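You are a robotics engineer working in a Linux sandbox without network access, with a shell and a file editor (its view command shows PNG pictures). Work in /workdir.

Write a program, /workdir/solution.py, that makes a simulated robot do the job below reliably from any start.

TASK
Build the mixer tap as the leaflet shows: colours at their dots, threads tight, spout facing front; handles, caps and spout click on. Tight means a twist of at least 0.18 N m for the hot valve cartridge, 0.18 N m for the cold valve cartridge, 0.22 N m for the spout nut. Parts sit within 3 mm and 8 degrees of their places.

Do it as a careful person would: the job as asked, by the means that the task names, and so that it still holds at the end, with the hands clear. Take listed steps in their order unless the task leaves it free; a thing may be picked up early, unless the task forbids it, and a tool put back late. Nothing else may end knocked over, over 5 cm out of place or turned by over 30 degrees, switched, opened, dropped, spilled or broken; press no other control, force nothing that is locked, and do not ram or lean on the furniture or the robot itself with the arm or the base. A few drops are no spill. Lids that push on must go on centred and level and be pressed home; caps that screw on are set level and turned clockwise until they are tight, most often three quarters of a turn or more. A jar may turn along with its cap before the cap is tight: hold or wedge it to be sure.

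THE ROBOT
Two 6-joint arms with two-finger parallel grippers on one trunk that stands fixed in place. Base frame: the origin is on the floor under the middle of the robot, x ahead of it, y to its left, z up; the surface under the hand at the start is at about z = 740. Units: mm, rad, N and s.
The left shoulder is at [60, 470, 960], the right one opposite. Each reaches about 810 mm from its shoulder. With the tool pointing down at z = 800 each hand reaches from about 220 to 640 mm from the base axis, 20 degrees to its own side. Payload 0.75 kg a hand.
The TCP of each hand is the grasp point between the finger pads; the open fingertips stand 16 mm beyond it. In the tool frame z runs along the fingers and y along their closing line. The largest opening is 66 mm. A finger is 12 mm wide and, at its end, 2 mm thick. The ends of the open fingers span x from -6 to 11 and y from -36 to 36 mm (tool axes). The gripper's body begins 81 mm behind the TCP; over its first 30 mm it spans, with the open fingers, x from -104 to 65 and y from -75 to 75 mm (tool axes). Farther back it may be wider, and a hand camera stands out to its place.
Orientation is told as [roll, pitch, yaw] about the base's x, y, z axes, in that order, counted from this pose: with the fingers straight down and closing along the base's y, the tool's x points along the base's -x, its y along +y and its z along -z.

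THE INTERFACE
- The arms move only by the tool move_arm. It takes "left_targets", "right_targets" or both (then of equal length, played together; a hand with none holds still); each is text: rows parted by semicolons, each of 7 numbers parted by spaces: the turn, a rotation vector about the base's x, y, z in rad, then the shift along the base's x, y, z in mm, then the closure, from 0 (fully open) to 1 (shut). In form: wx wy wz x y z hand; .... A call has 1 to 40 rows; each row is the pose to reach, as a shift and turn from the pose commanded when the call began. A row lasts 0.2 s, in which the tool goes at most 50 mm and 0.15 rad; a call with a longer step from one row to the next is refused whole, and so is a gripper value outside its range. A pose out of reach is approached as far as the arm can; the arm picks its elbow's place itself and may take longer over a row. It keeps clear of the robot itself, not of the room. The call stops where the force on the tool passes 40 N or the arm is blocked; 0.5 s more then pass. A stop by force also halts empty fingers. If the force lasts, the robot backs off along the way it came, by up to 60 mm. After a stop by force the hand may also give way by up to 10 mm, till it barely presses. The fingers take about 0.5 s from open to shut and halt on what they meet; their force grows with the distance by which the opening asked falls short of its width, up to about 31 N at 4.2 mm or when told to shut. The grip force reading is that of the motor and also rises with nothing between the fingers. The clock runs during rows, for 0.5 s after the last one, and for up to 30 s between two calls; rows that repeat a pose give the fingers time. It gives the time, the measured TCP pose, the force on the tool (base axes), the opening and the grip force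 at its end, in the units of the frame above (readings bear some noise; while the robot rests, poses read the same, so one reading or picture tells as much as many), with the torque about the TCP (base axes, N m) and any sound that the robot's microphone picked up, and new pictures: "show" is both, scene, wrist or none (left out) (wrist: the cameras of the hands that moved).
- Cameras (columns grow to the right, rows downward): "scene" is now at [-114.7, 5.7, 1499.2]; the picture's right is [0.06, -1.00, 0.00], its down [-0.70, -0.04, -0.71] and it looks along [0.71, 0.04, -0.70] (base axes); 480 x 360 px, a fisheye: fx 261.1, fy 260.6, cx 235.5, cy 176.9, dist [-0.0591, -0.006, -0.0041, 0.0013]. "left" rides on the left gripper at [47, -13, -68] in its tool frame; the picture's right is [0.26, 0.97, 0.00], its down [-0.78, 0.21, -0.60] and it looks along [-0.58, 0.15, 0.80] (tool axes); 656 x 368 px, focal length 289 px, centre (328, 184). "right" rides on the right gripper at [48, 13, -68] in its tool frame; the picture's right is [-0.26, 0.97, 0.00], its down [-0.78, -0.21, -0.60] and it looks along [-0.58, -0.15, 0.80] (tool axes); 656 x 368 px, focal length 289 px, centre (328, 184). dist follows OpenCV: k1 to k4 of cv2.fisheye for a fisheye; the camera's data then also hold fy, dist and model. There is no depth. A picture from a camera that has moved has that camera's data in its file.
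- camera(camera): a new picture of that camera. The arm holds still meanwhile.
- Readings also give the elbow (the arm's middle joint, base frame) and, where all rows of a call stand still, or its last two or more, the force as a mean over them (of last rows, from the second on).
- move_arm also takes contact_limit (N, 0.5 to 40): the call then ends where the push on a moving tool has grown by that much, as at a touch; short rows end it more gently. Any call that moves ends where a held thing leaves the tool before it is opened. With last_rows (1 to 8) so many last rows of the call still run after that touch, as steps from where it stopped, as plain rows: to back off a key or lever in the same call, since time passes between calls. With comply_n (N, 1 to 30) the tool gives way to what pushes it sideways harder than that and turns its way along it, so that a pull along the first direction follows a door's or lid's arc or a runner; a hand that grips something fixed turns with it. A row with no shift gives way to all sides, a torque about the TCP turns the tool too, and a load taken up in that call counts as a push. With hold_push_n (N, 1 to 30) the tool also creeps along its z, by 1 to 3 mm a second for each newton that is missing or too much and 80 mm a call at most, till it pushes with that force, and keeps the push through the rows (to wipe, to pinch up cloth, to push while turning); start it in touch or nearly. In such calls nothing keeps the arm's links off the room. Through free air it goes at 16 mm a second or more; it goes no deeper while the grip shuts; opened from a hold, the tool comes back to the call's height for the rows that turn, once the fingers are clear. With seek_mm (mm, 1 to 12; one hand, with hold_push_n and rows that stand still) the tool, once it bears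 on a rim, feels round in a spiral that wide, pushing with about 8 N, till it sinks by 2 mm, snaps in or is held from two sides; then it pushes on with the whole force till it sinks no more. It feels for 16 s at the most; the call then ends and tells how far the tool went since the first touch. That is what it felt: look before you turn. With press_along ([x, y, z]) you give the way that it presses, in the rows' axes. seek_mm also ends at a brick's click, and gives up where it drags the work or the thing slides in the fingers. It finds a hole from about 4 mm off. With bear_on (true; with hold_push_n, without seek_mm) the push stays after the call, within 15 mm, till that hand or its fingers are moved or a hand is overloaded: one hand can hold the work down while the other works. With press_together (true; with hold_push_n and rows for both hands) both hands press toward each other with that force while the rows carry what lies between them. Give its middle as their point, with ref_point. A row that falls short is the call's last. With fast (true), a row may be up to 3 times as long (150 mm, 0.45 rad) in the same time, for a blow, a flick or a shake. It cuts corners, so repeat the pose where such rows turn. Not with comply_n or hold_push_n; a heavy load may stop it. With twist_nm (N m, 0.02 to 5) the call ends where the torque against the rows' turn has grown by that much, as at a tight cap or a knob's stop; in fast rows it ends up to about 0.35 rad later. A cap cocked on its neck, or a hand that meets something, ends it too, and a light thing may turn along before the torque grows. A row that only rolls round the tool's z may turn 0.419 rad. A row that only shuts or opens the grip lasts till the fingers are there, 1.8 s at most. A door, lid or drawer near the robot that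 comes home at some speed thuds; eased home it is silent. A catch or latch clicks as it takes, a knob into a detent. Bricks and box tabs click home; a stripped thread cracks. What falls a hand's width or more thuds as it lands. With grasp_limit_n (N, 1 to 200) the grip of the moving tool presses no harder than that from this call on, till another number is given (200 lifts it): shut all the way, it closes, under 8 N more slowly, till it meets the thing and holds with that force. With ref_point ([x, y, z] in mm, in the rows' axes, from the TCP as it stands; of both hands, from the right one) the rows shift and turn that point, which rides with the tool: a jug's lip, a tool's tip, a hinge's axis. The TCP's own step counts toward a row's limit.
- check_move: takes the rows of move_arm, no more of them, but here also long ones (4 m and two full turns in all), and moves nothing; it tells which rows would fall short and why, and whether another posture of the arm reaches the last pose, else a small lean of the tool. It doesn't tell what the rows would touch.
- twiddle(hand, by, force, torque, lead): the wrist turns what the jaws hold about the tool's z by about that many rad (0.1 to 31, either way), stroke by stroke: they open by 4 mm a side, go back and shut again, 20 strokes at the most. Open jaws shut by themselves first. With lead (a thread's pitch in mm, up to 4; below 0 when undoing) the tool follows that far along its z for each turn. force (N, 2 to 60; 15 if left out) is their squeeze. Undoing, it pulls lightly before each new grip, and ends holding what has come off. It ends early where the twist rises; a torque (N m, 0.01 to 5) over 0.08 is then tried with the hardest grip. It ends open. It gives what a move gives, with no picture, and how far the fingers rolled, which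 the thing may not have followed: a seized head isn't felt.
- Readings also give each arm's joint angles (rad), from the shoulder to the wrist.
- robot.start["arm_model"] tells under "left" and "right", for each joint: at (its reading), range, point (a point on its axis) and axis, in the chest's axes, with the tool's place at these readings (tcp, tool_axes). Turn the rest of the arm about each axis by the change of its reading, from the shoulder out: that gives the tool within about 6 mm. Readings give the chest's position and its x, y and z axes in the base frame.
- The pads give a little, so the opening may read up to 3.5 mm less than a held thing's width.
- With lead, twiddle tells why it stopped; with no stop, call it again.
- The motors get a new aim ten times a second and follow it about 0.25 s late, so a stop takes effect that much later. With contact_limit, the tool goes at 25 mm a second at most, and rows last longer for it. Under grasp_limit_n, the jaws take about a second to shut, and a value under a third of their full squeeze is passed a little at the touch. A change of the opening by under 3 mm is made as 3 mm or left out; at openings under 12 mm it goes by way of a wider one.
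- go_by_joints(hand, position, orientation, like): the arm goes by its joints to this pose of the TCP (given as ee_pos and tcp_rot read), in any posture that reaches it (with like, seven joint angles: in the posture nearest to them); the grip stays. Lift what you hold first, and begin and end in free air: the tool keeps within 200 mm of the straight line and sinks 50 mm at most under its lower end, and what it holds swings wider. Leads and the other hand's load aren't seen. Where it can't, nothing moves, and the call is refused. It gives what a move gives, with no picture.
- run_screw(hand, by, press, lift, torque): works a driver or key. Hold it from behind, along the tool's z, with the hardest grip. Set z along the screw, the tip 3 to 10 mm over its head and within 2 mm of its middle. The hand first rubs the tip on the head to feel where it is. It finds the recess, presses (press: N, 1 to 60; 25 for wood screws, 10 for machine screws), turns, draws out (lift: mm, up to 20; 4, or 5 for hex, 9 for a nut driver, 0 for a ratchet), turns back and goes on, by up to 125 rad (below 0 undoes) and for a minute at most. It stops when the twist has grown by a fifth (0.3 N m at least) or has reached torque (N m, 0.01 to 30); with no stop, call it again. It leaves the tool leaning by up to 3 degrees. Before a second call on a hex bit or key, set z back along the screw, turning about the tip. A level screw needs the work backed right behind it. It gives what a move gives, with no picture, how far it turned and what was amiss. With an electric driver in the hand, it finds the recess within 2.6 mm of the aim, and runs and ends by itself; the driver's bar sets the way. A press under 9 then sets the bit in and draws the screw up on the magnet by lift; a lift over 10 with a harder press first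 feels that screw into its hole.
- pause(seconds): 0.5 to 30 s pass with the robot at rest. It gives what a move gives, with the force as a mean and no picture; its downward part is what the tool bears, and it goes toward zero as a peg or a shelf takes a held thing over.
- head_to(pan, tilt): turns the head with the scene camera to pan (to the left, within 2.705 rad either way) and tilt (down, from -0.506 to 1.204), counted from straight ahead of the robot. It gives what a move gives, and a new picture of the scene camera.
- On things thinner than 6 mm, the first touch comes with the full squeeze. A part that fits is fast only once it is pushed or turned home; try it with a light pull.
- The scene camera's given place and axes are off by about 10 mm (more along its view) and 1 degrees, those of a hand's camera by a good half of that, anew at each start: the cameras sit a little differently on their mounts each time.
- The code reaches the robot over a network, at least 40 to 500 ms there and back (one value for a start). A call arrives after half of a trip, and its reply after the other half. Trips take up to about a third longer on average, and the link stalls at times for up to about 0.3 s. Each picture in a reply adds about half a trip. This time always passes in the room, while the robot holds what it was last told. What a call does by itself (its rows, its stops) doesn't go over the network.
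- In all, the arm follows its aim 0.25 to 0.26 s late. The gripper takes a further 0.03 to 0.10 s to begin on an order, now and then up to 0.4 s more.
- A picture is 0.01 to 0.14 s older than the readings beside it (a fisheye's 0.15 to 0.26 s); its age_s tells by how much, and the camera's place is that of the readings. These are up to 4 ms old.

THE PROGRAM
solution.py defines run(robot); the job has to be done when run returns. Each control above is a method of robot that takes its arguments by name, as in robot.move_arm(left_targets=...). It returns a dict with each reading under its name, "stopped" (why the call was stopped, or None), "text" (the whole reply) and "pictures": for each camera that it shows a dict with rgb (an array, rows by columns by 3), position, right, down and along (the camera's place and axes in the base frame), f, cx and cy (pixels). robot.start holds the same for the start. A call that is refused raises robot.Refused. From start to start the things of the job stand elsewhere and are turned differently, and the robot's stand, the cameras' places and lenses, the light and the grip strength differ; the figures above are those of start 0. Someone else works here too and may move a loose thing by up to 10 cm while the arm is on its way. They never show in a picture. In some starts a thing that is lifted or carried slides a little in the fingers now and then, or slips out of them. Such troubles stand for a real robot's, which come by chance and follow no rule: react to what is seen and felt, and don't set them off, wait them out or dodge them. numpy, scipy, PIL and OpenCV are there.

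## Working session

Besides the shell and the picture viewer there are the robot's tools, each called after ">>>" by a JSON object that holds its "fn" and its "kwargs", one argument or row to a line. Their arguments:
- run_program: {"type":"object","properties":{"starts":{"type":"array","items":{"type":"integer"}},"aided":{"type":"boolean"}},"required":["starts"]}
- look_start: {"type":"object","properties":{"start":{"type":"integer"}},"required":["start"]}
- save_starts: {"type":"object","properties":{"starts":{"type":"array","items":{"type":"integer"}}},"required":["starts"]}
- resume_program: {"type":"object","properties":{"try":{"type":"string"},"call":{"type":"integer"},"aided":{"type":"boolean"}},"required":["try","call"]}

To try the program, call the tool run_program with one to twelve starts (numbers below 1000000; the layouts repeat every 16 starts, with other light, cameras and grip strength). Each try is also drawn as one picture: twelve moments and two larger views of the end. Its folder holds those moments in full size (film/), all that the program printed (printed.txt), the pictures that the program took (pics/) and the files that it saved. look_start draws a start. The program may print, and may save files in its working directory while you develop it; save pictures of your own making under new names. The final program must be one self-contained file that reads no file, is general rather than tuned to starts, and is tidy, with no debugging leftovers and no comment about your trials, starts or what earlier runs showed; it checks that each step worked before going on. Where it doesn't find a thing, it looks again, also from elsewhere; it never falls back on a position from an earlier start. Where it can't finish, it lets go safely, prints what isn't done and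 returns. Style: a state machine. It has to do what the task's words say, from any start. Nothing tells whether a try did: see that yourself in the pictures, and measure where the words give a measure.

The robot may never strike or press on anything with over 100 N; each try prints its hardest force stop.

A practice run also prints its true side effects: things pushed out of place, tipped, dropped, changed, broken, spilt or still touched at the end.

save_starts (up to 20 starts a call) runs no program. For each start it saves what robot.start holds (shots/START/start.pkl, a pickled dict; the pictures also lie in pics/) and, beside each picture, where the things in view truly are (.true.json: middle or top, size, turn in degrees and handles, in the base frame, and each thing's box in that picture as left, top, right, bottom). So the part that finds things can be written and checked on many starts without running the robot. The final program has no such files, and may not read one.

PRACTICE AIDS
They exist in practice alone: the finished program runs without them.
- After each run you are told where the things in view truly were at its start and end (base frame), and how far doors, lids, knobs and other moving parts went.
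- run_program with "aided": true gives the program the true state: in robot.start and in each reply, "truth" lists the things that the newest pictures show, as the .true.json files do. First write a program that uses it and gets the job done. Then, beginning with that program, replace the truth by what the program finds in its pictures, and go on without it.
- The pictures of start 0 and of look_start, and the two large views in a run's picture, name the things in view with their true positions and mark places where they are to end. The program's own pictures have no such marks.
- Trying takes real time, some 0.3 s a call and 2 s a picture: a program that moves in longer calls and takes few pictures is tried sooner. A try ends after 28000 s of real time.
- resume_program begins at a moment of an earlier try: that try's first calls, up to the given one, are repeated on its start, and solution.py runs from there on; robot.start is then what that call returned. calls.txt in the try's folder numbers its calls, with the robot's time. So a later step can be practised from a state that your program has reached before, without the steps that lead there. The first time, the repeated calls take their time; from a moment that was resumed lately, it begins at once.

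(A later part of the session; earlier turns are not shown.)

```bash
cd /workdir && ls -la . src dev && cat src/10_geometry.py src/20_vision.py
```

```text
.:
total 84
drwxr-xr-x  9 agent agent  4096 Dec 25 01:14 .
drwxr-xr-x 22 root  root   4096 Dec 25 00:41 ..
drwxr-xr-x  2 agent agent  4096 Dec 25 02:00 __pycache__
drwxr-xr-x  2 agent agent  4096 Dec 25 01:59 dev
-rw-r--r--  1 agent agent   377 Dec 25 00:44 list_truth.py
drwxr-xr-x  2 agent agent  4096 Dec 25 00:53 pics
drwxr-xr-x 27 agent agent  4096 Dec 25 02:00 runs
drwxr-xr-x 18 agent agent  4096 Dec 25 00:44 shots
-rw-r--r--  1 agent agent 40967 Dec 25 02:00 solution.py
drwxr-xr-x  2 agent agent  4096 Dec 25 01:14 src
drwxr-xr-x  3 agent agent  4096 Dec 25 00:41 start0

dev:
total 188
drwxr-xr-x 2 agent agent 4096 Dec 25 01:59 .
drwxr-xr-x 9 agent agent 4096 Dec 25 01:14 ..
-rw-r--r-- 1 agent agent 3593 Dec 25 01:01 ba1.pkl
-rw-r--r-- 1 agent agent 9500 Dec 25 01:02 ba2.pkl
-rw-r--r-- 1 agent agent 9974 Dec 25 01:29 ba3.pkl
-rw-r--r-- 1 agent agent 1168 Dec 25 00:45 base0.py
-rw-r--r-- 1 agent agent 2710 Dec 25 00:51 base1.py
-rwxr-xr-x 1 agent agent  151 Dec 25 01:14 build.sh
-rw-r--r-- 1 agent agent  661 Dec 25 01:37 calls.py
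-rw-r--r-- 1 agent agent 2881 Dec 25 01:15 debug.py
-rw-r--r-- 1 agent agent 3156 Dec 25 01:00 dv.py
-rw-r--r-- 1 agent agent 2009 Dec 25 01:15 e1.py
-rw-r--r-- 1 agent agent 1254 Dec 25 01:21 e2.py
-rw-r--r-- 1 agent agent 1865 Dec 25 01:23 e3.py
-rw-r--r-- 1 agent agent  969 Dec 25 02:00 e4.py
-rw-r--r-- 1 agent agent  586 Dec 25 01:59 e5.py
-rw-r--r-- 1 agent agent 1742 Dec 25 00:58 init4.pkl
-rw-r--r-- 1 agent agent 1523 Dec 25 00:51 kin.py
-rw-r--r-- 1 agent agent 1680 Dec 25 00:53 lg.py
-rw-r--r-- 1 agent agent 3705 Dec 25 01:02 mod0.py
-rw-r--r-- 1 agent agent 1028 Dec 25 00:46 mont.py
-rw-r--r-- 1 agent agent 1749 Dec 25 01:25 sh.py
-rw-r--r-- 1 agent agent 1552 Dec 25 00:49 t1.py
-rw-r--r-- 1 agent agent 2820 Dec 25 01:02 t10.py
-rw-r--r-- 1 agent agent 1147 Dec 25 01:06 t11.py
-rw-r--r-- 1 agent agent  896 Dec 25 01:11 t12.py
-rw-r--r-- 1 agent agent  845 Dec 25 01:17 t13.py
-rw-r--r-- 1 agent agent  492 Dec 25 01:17 t14.py
-rw-r--r-- 1 agent agent 2590 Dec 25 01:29 t15.py
-rw-r--r-- 1 agent agent  820 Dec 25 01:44 t16.py
-rw-r--r-- 1 agent agent  317 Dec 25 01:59 t17.py
-rw-r--r-- 1 agent agent  583 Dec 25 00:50 t2.py
-rw-r--r-- 1 agent agent  673 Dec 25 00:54 t3.py
-rw-r--r-- 1 agent agent  704 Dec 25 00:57 t4.py
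-rw-r--r-- 1 agent agent  370 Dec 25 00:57 t5.py
-rw-r--r-- 1 agent agent 2613 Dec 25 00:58 t6.py
-rw-r--r-- 1 agent agent  600 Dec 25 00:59 t7.py
-rw-r--r-- 1 agent agent 1898 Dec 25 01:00 t8.py
-rw-r--r-- 1 agent agent 2608 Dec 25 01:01 t9.py
-rw-r--r-- 1 agent agent 7678 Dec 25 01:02 vis.py
-rw-r--r-- 1 agent agent 8114 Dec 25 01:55 xlib.py

src:
total 44
drwxr-xr-x 2 agent agent  4096 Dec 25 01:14 .
drwxr-xr-x 9 agent agent  4096 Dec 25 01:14 ..
-rw-r--r-- 1 agent agent  3923 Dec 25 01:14 10_geometry.py
-rw-r--r-- 1 agent agent 10746 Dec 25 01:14 20_vision.py
-rw-r--r-- 1 agent agent  4158 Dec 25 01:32 30_models.py
-rw-r--r-- 1 agent agent 10176 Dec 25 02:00 40_arm.py
"""Builds the mixer tap with two arms, guided by the hand cameras.

Lengths are in mm, angles in rad, and poses are 4 x 4 matrices in the base frame.
"""
from collections import namedtuple

import cv2
import numpy as np
from scipy.spatial.transform import Rotation

# ---------------------------------------------------------------- geometry

DEG = np.pi / 180
TABLE = 740.0
UP = np.array([0.0, 0.0, 1.0])
FINGERS_DOWN = np.diag([-1.0, 1.0, -1.0])
inv = np.linalg.inv
norm = np.linalg.norm


def rx(a):
    c, s = np.cos(a), np.sin(a)
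    return np.array([[1, 0, 0], [0, c, -s], [0, s, c]])


def ry(a):
    c, s = np.cos(a), np.sin(a)
    return np.array([[c, 0, s], [0, 1, 0], [-s, 0, c]])


def rz(a):
    c, s = np.cos(a), np.sin(a)
    return np.array([[c, -s, 0], [s, c, 0], [0, 0, 1]])


def turn_of(rotation):
    return Rotation.from_matrix(rotation[:3, :3]).as_rotvec()


def turn_by(vector):
    return cv2.Rodrigues(np.array(vector, float))[0]


def wrap(angle, period=2 * np.pi):
    return (angle + period / 2) % period - period / 2


def bearing(vector):
    return np.arctan2(vector[1], vector[0])


def pose(position=(0, 0, 0), rotation=np.eye(3)):
    result = np.eye(4)
    result[:3, :3], result[:3, 3] = rotation, position
    return result


def apply(frame, points):
    return np.asarray(points) @ frame[:3, :3].T + frame[:3, 3]


def raised(frame, height):
    return pose(UP * height) @ frame


def displacement(twist, pivot):
    """The motion that turns by twist[:3] about the pivot and shifts it by twist[3:]."""
    rotation = turn_by(twist[:3])
    return pose(pivot + twist[3:] - rotation @ pivot, rotation)


def twist_of(motion, pivot):
    return np.r_[turn_of(motion), apply(motion, pivot) - pivot]


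def spread(degrees, millimetres):
    """The covariance of a twist with these standard deviations."""
    return np.diag(np.r_[np.ones(3) * degrees * DEG, np.ones(3) * millimetres] ** 2)


def attitude(heading, lean):
    """The tool's axes when the camera faces the heading and the fingers lean that way."""
    return rz(heading) @ ry(-lean) @ FINGERS_DOWN


# ---------------------------------------------------------------- kinematics

UPPER_ARM, FOREARM, HAND, ELBOW_OFFSET = 305.84, 300.04, 199.73, 0.19597
JOINT_LOW = np.array([-2.9, -1.7, 0.1, -2.9, 0.2, -3.0])
JOINT_HIGH = np.array([2.9, 1.19, 3.0, 2.9, 2.15, 3.0])


def shoulder(sign):
    return np.array([60.0, 470.0 * sign, 960.0])


def forward(q, sign):
    waist, upper, fore = rz(-sign * q[0]), q[1] + ELBOW_OFFSET, q[1] + q[2]
    wrist = waist @ [UPPER_ARM * np.sin(upper) + FOREARM * np.sin(fore), 0,
                     UPPER_ARM * np.cos(upper) + FOREARM * np.cos(fore)]
    axes = waist @ ry(fore) @ rz(-sign * q[3]) @ ry(q[4]) @ rz(-sign * q[5])
    return pose(shoulder(sign) + wrist + HAND * axes[:, 2], axes)


def inverse(tool, sign):
    """The joint angles for a tool pose; beyond its reach the arm is stretched towards it."""
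    wrist = tool[:3, 3] - HAND * tool[:3, 2] - shoulder(sign)
    length = np.clip(norm(wrist), 50, UPPER_ARM + FOREARM - 1e-6)
    azimuth, slope = bearing(wrist), np.arctan2(norm(wrist[:2]), wrist[2])
    upper = slope - np.arccos((UPPER_ARM ** 2 + length ** 2 - FOREARM ** 2) / (2 * UPPER_ARM * length))
    fore = slope + np.arccos((FOREARM ** 2 + length ** 2 - UPPER_ARM ** 2) / (2 * FOREARM * length))
    rest = (rz(azimuth) @ ry(fore)).T @ tool[:3, :3]
    return np.array([-sign * azimuth, upper - ELBOW_OFFSET, fore - upper + ELBOW_OFFSET,
                     -sign * bearing(rest[:, 2]), np.arccos(np.clip(rest[2, 2], -1, 1)),
                     -sign * np.arctan2(rest[2, 1], -rest[2, 0])])


def slopes(function, at, pivot, step=1e-4):
    """The twist about the pivot that each argument of a pose-valued function gives."""
    back = inv(function(at))
    return np.array([twist_of(function(at + d) @ back, pivot) for d in step * np.eye(len(at))]).T / step


# ---------------------------------------------------------------- fitting outlines to pictures

TABLE_RGB = np.array([110.0, 128.0, 105.0])

# For each kind of surface, a mix of red, green and blue in which it outshines its surroundings.
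LOOKS = {
    'dark': (-.33, -.34, -.33), 'light': (.4, 0, .4), 'white': (.1, .3, .4), 'grey': (-.1, -.3, -.4),
    'steel': (1.1, -1.4, .9), 'deck': (1.0, -1.1, .8), 'brass': (.6, .1, -.75), 'wood': (1.0, -.6, -.4),
    'red': (.8, -.6, -.1), 'blue': (-.5, -.3, .9), 'not red': (-.8, .6, .1), 'not blue': (.5, .3, -.9),
    'hole': (-.5, 0, -.5),
}

# A convex piece of a model. Later pieces hide earlier ones, and one of no weight only hides.
Shape = namedtuple('Shape', 'points look weight', defaults=(1.0,))
Outline = namedtuple('Outline', 'points pixels normals looks weights')
Match = namedtuple('Match', 'twist information share count')


class View:
    """A hand camera's picture, with its colours balanced."""

    def __init__(self, picture, gain):
        self.rgb = picture['rgb'].astype(np.float32) * np.float32(gain)
        self.focal = picture['f']
        self.centre = np.array([picture['cx'], picture['cy']]) - .5
        self.height, self.width = self.rgb.shape[:2]
        self.hidden = np.zeros((self.height, self.width), bool)
        self.channels = {}

    def project(self, points):
        return points[..., :2] / np.maximum(points[..., 2:], 1.0) * self.focal + self.centre

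    def ray(self, pixel):
        direction = np.r_[(pixel - self.centre) / self.focal, 1.0]
        return direction / norm(direction)

    def channel(self, look, blur):
        if (look, blur) not in self.channels:
            self.channels[look, blur] = cv2.GaussianBlur(self.rgb @ np.float32(LOOKS[look]), (0, 0), blur)
        return self.channels[look, blur]

    def hull(self, points):
        """The indices and pixels of the corners of a convex piece's silhouette."""
        ahead = np.flatnonzero(points[:, 2] > 8)
        if len(ahead) < 3:
            return [], []
        pixels = self.project(points[ahead])
        corners = cv2.convexHull(pixels.astype(np.float32), returnPoints=False).ravel()
        return ahead[corners], pixels[corners]

    def cover(self, shapes, frame, margin=0):
        mask = np.zeros((self.height, self.width), np.uint8)
        for shape in shapes:
            corners, pixels = self.hull(apply(frame, shape.points))
            if len(corners) > 2:
                paint(mask, pixels, 1)
        return cv2.dilate(mask, cv2.getStructuringElement(cv2.MORPH_ELLIPSE, (2 * margin + 1,) * 2)) > 0


def paint(image, pixels, value):
    cv2.fillConvexPoly(image, np.round(pixels * 8).astype(np.int32), value, cv2.LINE_8, 3)


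def sample(image, pixels):
    rows = pixels.reshape(len(pixels), -1, 2).astype(np.float32)
    values = cv2.remap(image, rows, None, cv2.INTER_LINEAR, borderMode=cv2.BORDER_REPLICATE)
    return values.reshape(pixels.shape[:-1] + image.shape[2:])


def table_gain(rgb):
    """The gains that give the green table its usual colour."""
    colours = cv2.blur(rgb, (5, 5)).reshape(-1, 3).astype(float)
    red, green, blue = colours.T
    table = (green > 1.05 * red) & (green > 1.08 * blue) & (green > 60)
    return TABLE_RGB / np.median(colours[table], 0) if table.sum() > 500 else np.ones(3)


def outline(view, shapes, frame, hidden):
    """Points along the visible edges of the shapes; frame takes them to the camera's axes."""
    labels = np.full((view.height, view.width), 255, np.uint8)
    found = []
    for label, shape in enumerate(shapes):
        seen = apply(frame, shape.points)
        corners, pixels = view.hull(seen)
        if len(corners) < 3:
            continue
        paint(labels, pixels, label)
        if not shape.weight:
            continue
        sides = np.roll(pixels, -1, 0) - pixels
        lengths = norm(sides, axis=1) + 1e-9
        ends = np.r_[0, np.cumsum(lengths)]
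        gap = min(4.0, ends[-1] / 12)
        stations = np.arange(gap / 2, ends[-1], gap)
        side = np.searchsorted(ends, stations, 'right') - 1
        part = (stations - ends[side]) / lengths[side]
        spots = pixels[side] + sides[side] * part[:, None]
        inside = ((spots > 4) & (spots < [view.width - 5, view.height - 5])).all(1)
        side, part = side[inside], part[inside, None]
        first, second = corners[side], np.roll(corners, -1)[side]
        part = part * seen[first, 2:] / (part * seen[first, 2:] + (1 - part) * seen[second, 2:])
        found.append((np.full(len(side), label), shape.points[first] * (1 - part) + shape.points[second] * part,
                      spots[inside], sides[side, ::-1] * [1, -1] / lengths[side, None]))
    if not found:
        return None
    label, points, pixels, normals = (np.concatenate(column) for column in zip(*found))

    def beside(image, distance):
        column, row = np.round(pixels + distance * normals).astype(int).T
        return image[row, column]

    looks = np.array([shape.look for shape in shapes] + [''] * (256 - len(shapes)))
    inner, outer = beside(labels, -1.5), beside(labels, 2)
    keep = (inner <= label) | (inner == 255) | (looks[inner] == looks[label])
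    keep &= ((outer < label) | (outer == 255)) & (looks[outer] != looks[label]) & ~beside(hidden, 0)
    if not keep.any():
        return None
    weights = np.array([shape.weight for shape in shapes])[label[keep]]
    return Outline(points[keep], pixels[keep], normals[keep], looks[label[keep]], weights)


def find_edges(view, edge, reach):
    """How far along its normal each outline point finds an edge, and how sharp that is."""
    offsets = np.arange(-reach - 1.5, reach + 1.6, .5)
    across = np.array([-1.0, 0, 1])[:, None] * (edge.normals[:, ::-1] * [-1, 1])[:, None, None]
    pixels = edge.pixels[:, None, None] + offsets[:, None, None] * edge.normals[:, None, None] + across
    profiles = np.zeros(pixels.shape[:2])
    for look in set(edge.looks):
        chosen = edge.looks == look
        profiles[chosen] = sample(view.channel(look, .7), pixels[chosen]).mean(2)
    fall, offsets = (profiles[:, :-4] - profiles[:, 4:]) / 2, offsets[2:-2]
    peaks = np.zeros_like(fall)
    peaks[:, 1:-1] = fall[:, 1:-1] * ((fall[:, 1:-1] >= fall[:, :-2]) & (fall[:, 1:-1] > fall[:, 2:]))
    appeal = np.minimum(peaks, 12 + peaks / 4) * np.exp(-.5 * (offsets / (reach + .5)) ** 2)
    rows, best = np.arange(len(fall)), appeal.argmax(1).clip(1, len(offsets) - 2)
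    before, top, after = fall[rows, best - 1], fall[rows, best], fall[rows, best + 1]
    fine = ((before - after) / np.minimum(before - 2 * top + after, -1e-6)).clip(-2, 2)
    return offsets[best] + fine / 4, peaks[rows, best]


def fit(view, shapes, frame, pivot, covariance, reaches=(6, 4, 3, 2, 2), twist=np.zeros(6)):
    """The twist about the pivot that lays the shapes' edges on those in the picture."""
    prior = inv(covariance)
    for reach in reaches:
        edge = outline(view, shapes, frame @ displacement(twist, pivot), view.hidden)
        if edge is None:
            return Match(twist, prior, 0.0, 0)
        offsets, sharpness = find_edges(view, edge, reach)
        targets = edge.pixels + offsets[:, None] * edge.normals
        trust = edge.weights * np.clip((sharpness - 2) / 5, 0, 1)
        for slack in .4, .32, .25:
            points = apply(displacement(twist, pivot), edge.points)
            seen = apply(frame, points)
            misses = ((targets - view.project(seen)) * edge.normals).sum(1)
            outward = -(edge.normals * seen[:, :2]).sum(1) / seen[:, 2]
            pull = (np.c_[edge.normals, outward] * view.focal / seen[:, 2:]) @ frame[:3, :3]
            jacobian = np.c_[np.cross(points - pivot - twist[3:], pull), pull]
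            weighted = jacobian.T * trust / (1 + (misses / (slack * reach)) ** 2) ** 2 / .8 ** 2
            information = weighted @ jacobian + prior
            step = np.linalg.solve(information, weighted @ misses - prior @ twist)
            twist = np.r_[turn_of(turn_by(step[:3]) @ turn_by(twist[:3])), twist[3:] + step[3:]]
    good = (np.abs(misses) < 1.2) & (sharpness > 3)
    return Match(twist, information, np.average(good, weights=edge.weights), edge.weights[good].sum())


def guesses(view, shapes, frame, pivot, reach, turns):
    """Twists that slide, turn and scale the outline onto the picture's edges, the best first."""
    edge = outline(view, shapes, frame, np.zeros_like(view.hidden))
    if edge is None:
        return []
    edge = Outline(*(column[::1 + len(column) // 220] for column in edge))
    middle = apply(frame, pivot)
    steps = np.arange(-(reach // 2) * 2, reach + 1, 2)
    fields = {}
    for look in set(edge.looks):
        channel = view.channel(look, 1.6)
        field = np.dstack([cv2.Sobel(channel, -1, 1, 0), cv2.Sobel(channel, -1, 0, 1)]) / -8
        field[view.hidden] = field[[0, -1]] = field[:, [0, -1]] = 0
        fields[look] = field / (norm(field, axis=2, keepdims=True) + 3)
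    trials = []
    for turn in turns:
        spin = rz(turn)[:2, :2]
        normals = edge.normals @ spin.T
        for scale in .95, 1.0, 1.05:
            pixels = view.project(middle) + scale * (edge.pixels - view.project(middle)) @ spin.T
            columns = (np.round(pixels[:, :1]).astype(int) + steps).clip(0, view.width - 1)
            rows = (np.round(pixels[:, 1:]).astype(int) + steps).clip(0, view.height - 1)
            score = 0
            for look, field in fields.items():
                chosen = edge.looks == look
                near = field[rows[chosen, :, None], columns[chosen, None, :]]
                agreement = np.maximum(np.einsum('nrck,nk->nrc', near, normals[chosen]), 0)
                score = score + np.tensordot(edge.weights[chosen], agreement ** 3, 1)
            row, column = np.unravel_index(score.argmax(), score.shape)
            trials.append((score.max(), turn, scale, steps[column], steps[row]))
    twists, taken = [], []
    for _, turn, scale, *slide in sorted(trials, reverse=True):
        if all(norm(np.subtract(slide, other)) > 5 for other in taken):
            taken.append(slide)
            shift = view.ray(view.project(middle) + slide) * norm(middle) / scale - middle
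            twists.append(np.r_[middle / norm(middle) * turn @ frame[:3, :3], shift @ frame[:3, :3]])
    return twists


def locate(view, shapes, frame, pivot, covariance, reach=0, turns=(0,)):
    """Like fit, but first searches that many pixels around the expected place."""
    starts = [np.zeros(6)] + (guesses(view, shapes, frame, pivot, reach, turns)[:2] if reach else [])
    matches = [fit(view, shapes, frame, pivot, covariance, twist=start) for start in starts]
    return max(matches, key=lambda match: match.count * match.share)
```

```bash
cd /workdir && cat src/30_models.py src/40_arm.py
```

```text
# ---------------------------------------------------------------- what things look like


def circle(radius, z, x=0.0, y=0.0, count=40):
    angles = np.arange(count) * 2 * np.pi / count
    return np.c_[x + radius * np.cos(angles), y + radius * np.sin(angles), np.full(count, z)]


def lathe(look, *profile, x=0.0, y=0.0, weight=1.0):
    return Shape(np.vstack([circle(radius, z, x, y) for radius, z in profile]), look, weight)


def prism(look, corners, *heights, weight=1.0):
    corners = np.array(corners, float)
    parts = np.arange(10)[:, None, None] / 10
    rim = (corners * (1 - parts) + np.roll(corners, -1, 0) * parts).reshape(-1, 2)
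    return Shape(np.vstack([np.c_[rim, np.full(len(rim), z)] for z in heights]), look, weight)


def rectangle(x0, x1, y0, y1):
    return [(x0, y0), (x1, y0), (x1, y1), (x0, y1)]


def moved(shapes, frame, weight=1.0):
    return [Shape(apply(frame, shape.points), shape.look, shape.weight * weight) for shape in shapes]


def finger_shapes(width, length=40):
    """The tapering fingers in the tool's frame, from their tips to that far back."""
    tip = np.array([[-1.5, 0, 16], [8.4, 0, 16], [-1.5, 1.6, 16], [8.4, 1.6, 16]])
    taper = np.array([[-.349, .0925, -1], [.2025, .0925, -1], [.2025, .435, -1]])
    points = np.vstack([tip, tip[[0, 1, 3]] + length * taper]) + [0, width / 2, 0]
    return [Shape(points * [1, side, 1], 'dark') for side in (1, -1)]


def finger_roots(width):
    return [prism('dark', rectangle(-18, 22, side * (width / 2 - 1), side * (width / 2 + 25)), -24, -20)
            for side in (1, -1)]


PORT, PLATE_TOP, DECK_TOP, FLANGE_TOP, BOSS_TOP = 76.0, 18.4, 41.2, 46.7, 57.5
PLATE = rectangle(-54.5, 49.2, -134.2, 134.2)


def base_shapes():
    angles = np.arange(-4, 5) * np.pi / 8
    end = np.c_[28.16 * np.sin(angles), 76.36 + 28.16 * np.cos(angles)]
    deck = np.vstack([end, -end])
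    screws = [lathe('light', (4.4, 20.7), x=x, y=y) for x in (-41.9, 37.0) for y in (-121.8, 121.8)]
    dots = [lathe(colour, (8.2, 19.4), x=-41.9, y=y) for colour, y in (('red', PORT), ('blue', -PORT))]
    return [prism('dark', PLATE, 0, PLATE_TOP), *screws, *dots,
            prism('dark', deck, PLATE_TOP, DECK_TOP, weight=0), prism('deck', deck, DECK_TOP)]


def socket_shapes(y, radius, top, collar):
    return [lathe('brass', (radius, DECK_TOP), (radius, top - .7), (radius - .7, top), y=y),
            lathe('brass', (collar, top), (collar, top + 2.1), (collar - .6, top + 2.7), y=y)]


def handle_shapes(colour):
    def rod(radius, start, end):
        return np.vstack([circle(radius, start, count=16), circle(radius, end, count=16)])[:, [2, 0, 1]] + 18 * UP

    spokes = [Shape(piece @ rz(k * np.pi / 2).T, 'steel', .2)
              for k in range(4) for piece in (rod(3.2, 10, 22), rod(4, 22, 26))]
    return [lathe(colour, (12.4, 0), (12.4, 3)), lathe(colour, (9, 5), (9, 20), weight=0), *spokes,
            lathe(colour, (12.5, 21.5), (12.5, 22.5), (11, 24.5)), lathe('not ' + colour, (4.7, 24.5), (4.7, 28.5))]


def cartridge_shapes(colour):
    return [lathe('brass', (7.6, 0), (8.5, .9), (8.5, 15.6)), lathe(colour, (13.25, 15.6), (13.25, 28.3)),
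            lathe(colour, (8.65, 28.3), (8.65, 35), (7.65, 36)), lathe('brass', (3.5, 36), (3.5, 60.4), (2.9, 61))]


def cap_shapes(colour):
    return [lathe(colour, (9.38, 0), (9.38, 8.4), (8.04, 10.5)), lathe('white', (6.29, 10.8))]


BASE = base_shapes()
SOCKETS = {'hot': socket_shapes(PORT, 14.45, FLANGE_TOP, 11.0), 'cold': socket_shapes(-PORT, 14.45, FLANGE_TOP, 11.0),
           'middle': socket_shapes(0, 16.76, BOSS_TOP, 11.7)}
MODELS = {
    'seal': [lathe('dark', (14.3, 0), (14.8, .5), (14.8, 5.96), (14.3, 6.46))],
    'ring': [lathe('white', (16.75, 5.75)), lathe('grey', (12.44, 5.75))],
    'nut': [lathe('steel', (20.55, 20.35)), lathe('hole', (9.64, 18.8))],
    'shroud': [lathe('steel', (17.45, 36.6), (4.75, 38.4)), lathe('hole', (4.75, 38.4))],
    'red cartridge': cartridge_shapes('red'), 'blue cartridge': cartridge_shapes('blue'),
    'red handle': handle_shapes('red'), 'blue handle': handle_shapes('blue'),
    'red cap': cap_shapes('red'), 'blue cap': cap_shapes('blue'),
}


# ---------------------------------------------------------------- one arm

OPENING = 66.0
STIFFNESS = np.array([45.0, 265.0, 227.0, 10.0, 37.0, 10.0]) * 1000

# The arm's errors: joint zeros, the shoulder's place, the tool's mount, and a rest that depends on the posture.
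ERROR_SPREAD = np.r_[np.array([1.5, .7, .7, 3, 3, 4]) * DEG, 10, 10, 3,
                     [.3 * DEG] * 3, [.5] * 3, [.15 * DEG] * 3, [.5] * 3]
POSTURAL = slice(15, 21)


def friction(q):
    """How far each joint's command lies off the joint at rest, and how much farther it must lie to move it."""
    stretch = UPPER_ARM * np.sin(q[1] + ELBOW_OFFSET) + FOREARM * np.sin(q[1] + q[2])
    return (np.array([0, 1 - .055 * stretch, -6.5, 0, -1, 0]) / 1000,
            np.array([2.5, 8 + .02 * stretch, 7, 2, 3, 2]) / 1000)


class Setback(Exception):
    """A step did not go as planned."""


class Arm:
    """An arm that learns its own errors from what its camera sees and steers round its friction."""

    def __init__(self, robot, side):
        self.robot, self.side, self.sign = robot, side, 1 if side == 'left' else -1
        self.errors, self.doubt = np.zeros(len(ERROR_SPREAD)), np.diag(ERROR_SPREAD ** 2)
        self.opening = OPENING
        self.read(robot.start)
        self.command = self.last_sighting = self.q
        picture = robot.start['pictures'][side]
        axes = Rotation.from_matrix(np.c_[picture['right'], picture['down'], picture['along']]).as_matrix()
        self.eye = inv(pose(picture['position'], axes)) @ forward(self.q, self.sign)
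        self.gain = table_gain(picture['rgb'])

    def read(self, reply):
        """Takes in a reply. The joint readings are coarse, so the tool's position refines them."""
        q, position = np.delete(reply[self.side + '_joint angles'], 2), np.array(reply[self.side + '_ee_pos'])
        lever = slopes(lambda angles: forward(angles, self.sign), q, position)[3:]
        miss = position - forward(q, self.sign)[:3, 3]
        self.q = q + lever.T @ np.linalg.solve(lever @ lever.T + 200 ** 2 * np.eye(3), miss)
        self.width = reply[self.side + '_width']
        self.force = np.array(reply[self.side + '_wrist_force'])
        self.torque = np.array(reply[self.side + '_torque'])
        self.reply = reply

    def tool_at(self, q, errors=None):
        errors = self.errors if errors is None else errors
        tool = forward(q + errors[:6], self.sign) @ pose(errors[12:15], turn_by(errors[9:12]))
        return pose(tool[:3, 3] + errors[6:9] + errors[18:21], turn_by(errors[15:18]) @ tool[:3, :3])

    def joints_for(self, tool):
        errors = self.errors
        tool = pose(tool[:3, 3] - errors[6:9] - errors[18:21], turn_by(-errors[15:18]) @ tool[:3, :3])
        q = inverse(tool @ inv(pose(errors[12:15], turn_by(errors[9:12]))), self.sign) - errors[:6]
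        return wrap(q)

    @property
    def tool(self):
        return self.tool_at(self.q)

    @property
    def camera(self):
        """Takes the base frame to the camera's axes."""
        return self.eye @ inv(self.tool)

    def radial(self, point):
        return bearing(point[:2] - shoulder(self.sign)[:2])

    # ------------------------------------------------------------ moving

    def send(self, commands, pace=1.0, rest=1, **options):
        """Commands the joints through these angles, in rows as long as the pace allows."""
        path = [self.command]
        for target in commands:
            start, count = path[-1], 1
            while True:
                steps = list(np.linspace(start, target, count + 1))
                tools = [forward(q, self.sign) for q in steps]
                stride = max(max(norm(a[:3, 3] - b[:3, 3]) / 48, norm(turn_of(a @ inv(b))) / .145)
                             for a, b in zip(tools, tools[1:])) / pace
                if stride <= 1:
                    break
                count = max(count + 1, int(count * stride))
            path += steps[1:]
        path = path[1:] + path[-1:] * rest
        for first in range(0, len(path), 40):
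            piece, origin = path[first:first + 40], forward(self.command, self.sign)
            rows = [np.r_[twist_of(forward(q, self.sign) @ inv(origin), origin[:3, 3]), 1 - self.opening / OPENING]
                    for q in piece]
            text = ';'.join(' '.join(f'{value:.5f}' for value in row) for row in rows)
            self.read(self.robot.move_arm(**{self.side + '_targets': text}, **options))
            self.command = piece[-1]
            if self.reply['stopped']:
                self.command = self.q
                return False
        return True

    def lead(self, path):
        """The commands that draw the joints along a path, each ahead of its joint by the friction's play."""
        commands, q = [], self.q
        for target in path:
            sag, play = friction(target)
            moving = np.abs(target - q) > .0008
            commands.append(target + sag + play * np.sign(target - q) * moving)
            q = np.where(moving, target, q)
        return commands

    def follow(self, path, **options):
        """Goes along a path of joint angles through free air."""
        if not self.send(self.lead(path), **options):
            raise Setback(f"the {self.side} arm was stopped: {self.reply['stopped']}")

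    def anchor(self, q):
        """Goes to these joint angles by an absolute order, from which all later ones count."""
        tool = forward(q, self.sign)
        angles = Rotation.from_matrix(tool[:3, :3] @ FINGERS_DOWN).as_euler('xyz')
        self.read(self.robot.go_by_joints(hand=self.side, position=list(tool[:3, 3]), orientation=list(angles),
                                          like=list(np.insert(q, 2, 0))))
        self.command = q

    def line(self, tool, start=None):
        """Joint angles along the straight way to a pose."""
        start = self.tool if start is None else start
        twist = twist_of(tool @ inv(start), start[:3, 3])
        count = int(max(norm(twist[:3]) / .1, norm(twist[3:]) / 15)) + 1
        return [self.joints_for(displacement(twist * k / count, start[:3, 3]) @ start) for k in range(1, count + 1)]

    def glide(self, tool, **options):
        self.follow(self.line(tool), **options)

    def steer(self, tool, point, **options):
        """A small exact move: the shoulder lowers a point of the tool, and the wrist keeps it over its place."""
        goal = apply(tool, point)
        miss = twist_of(tool @ inv(self.tool), apply(self.tool, point))
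        miss[5] = min(miss[5], 0)
        weights = np.r_[10, 10, 10, 1, 1, 1.0]
        lever = slopes(self.tool_at, self.q, goal) * weights[:, None]
        change, used = np.zeros(6), [1, 3, 4, 5]
        change[used] = np.linalg.lstsq(lever[:, used], miss * weights, rcond=None)[0]
        command = self.lead([self.q + change])[0]
        if change[1] > .0008:
            command[1] = max(command[1] - .002, self.command[1] + change[1])
        else:
            command[1] = min(self.command[1], self.q[1] + friction(self.q)[0][1] + .012)
        return self.send([command], **{'pace': .1, **options})

    def miss(self, tool, point):
        return apply(self.tool, point) - apply(tool, point)

    def settle(self, tool, point, across=.6, height=.7):
        for _ in range(4):
            miss = self.miss(tool, point)
            if norm(miss[:2]) < across and miss[2] < height:
                break
            self.steer(tool, point)

    def grip(self, opening, force=None):
        self.opening = opening
        self.send(self.lead([self.q]), **({'grasp_limit_n': force} if force else {}))

    # ------------------------------------------------------------ seeing

    def look(self):
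        reply = self.robot.camera(camera=self.side)
        view = View(reply['pictures'][self.side], self.gain)
        view.hidden = view.cover(finger_shapes(self.width, 60), self.eye, 4)
        return view

    def find_own_fingers(self):
        """Learns how the camera sits from where it sees the fingers."""
        view, twist = self.look(), np.zeros(6)
        view = View({'rgb': view.rgb, 'f': view.focal, 'cx': view.centre[0] + .5, 'cy': view.centre[1] + .5},
                    table_gain(view.rgb))
        for reaches in (40, 30, 25, 20, 15, 10), (6, 4, 3, 2, 2):
            view.hidden = view.cover(finger_roots(self.width), self.eye @ displacement(twist, np.zeros(3)), 2)
            match = fit(view, finger_shapes(self.width), self.eye, np.zeros(3), spread(.4, 6), reaches, twist)
            twist = match.twist
        if match.share > .8:
            self.eye = self.eye @ displacement(twist, np.zeros(3))
        return match.share > .8

    def sight(self, view, shapes, pivot, looseness=np.zeros((6, 6)), reach=12, turns=(0,), least=.5):
        """Finds shapes near their expected place and learns from it. Gives their own displacement, or None."""
        kept = np.exp(-norm(self.q - self.last_sighting) ** 2 / .5)
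        fading = np.ones(len(self.errors))
        fading[POSTURAL] = kept
        self.errors, self.last_sighting = self.errors * fading, self.q
        self.doubt = self.doubt * np.outer(fading, fading) + np.diag(ERROR_SPREAD ** 2 * (1.02 - fading ** 2) * (fading < 1))
        lever = -slopes(lambda errors: self.tool_at(self.q, errors), self.errors, pivot)
        expected = lever @ self.doubt @ lever.T + looseness + spread(.03, .05)
        match = locate(view, shapes, self.camera, pivot, expected, reach, turns)
        if match.share < least or match.count < 15:
            return None
        gain = self.doubt @ lever.T @ inv(expected)
        seen = self.camera @ displacement(match.twist, pivot)
        self.errors = self.errors + gain @ match.twist
        self.doubt = self.doubt - gain @ (expected - inv(match.information)) @ gain.T
        return inv(self.camera) @ seen

    def viewpoint(self, target, heading, lean, distance, row=100):
        """The tool pose from which the camera has the target in that row of its picture."""
        axes, ray = attitude(heading, lean), np.array([0, (row - 184) / 289, 1])
        return pose(target - axes @ apply(inv(self.eye), ray / norm(ray) * distance), axes)
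```

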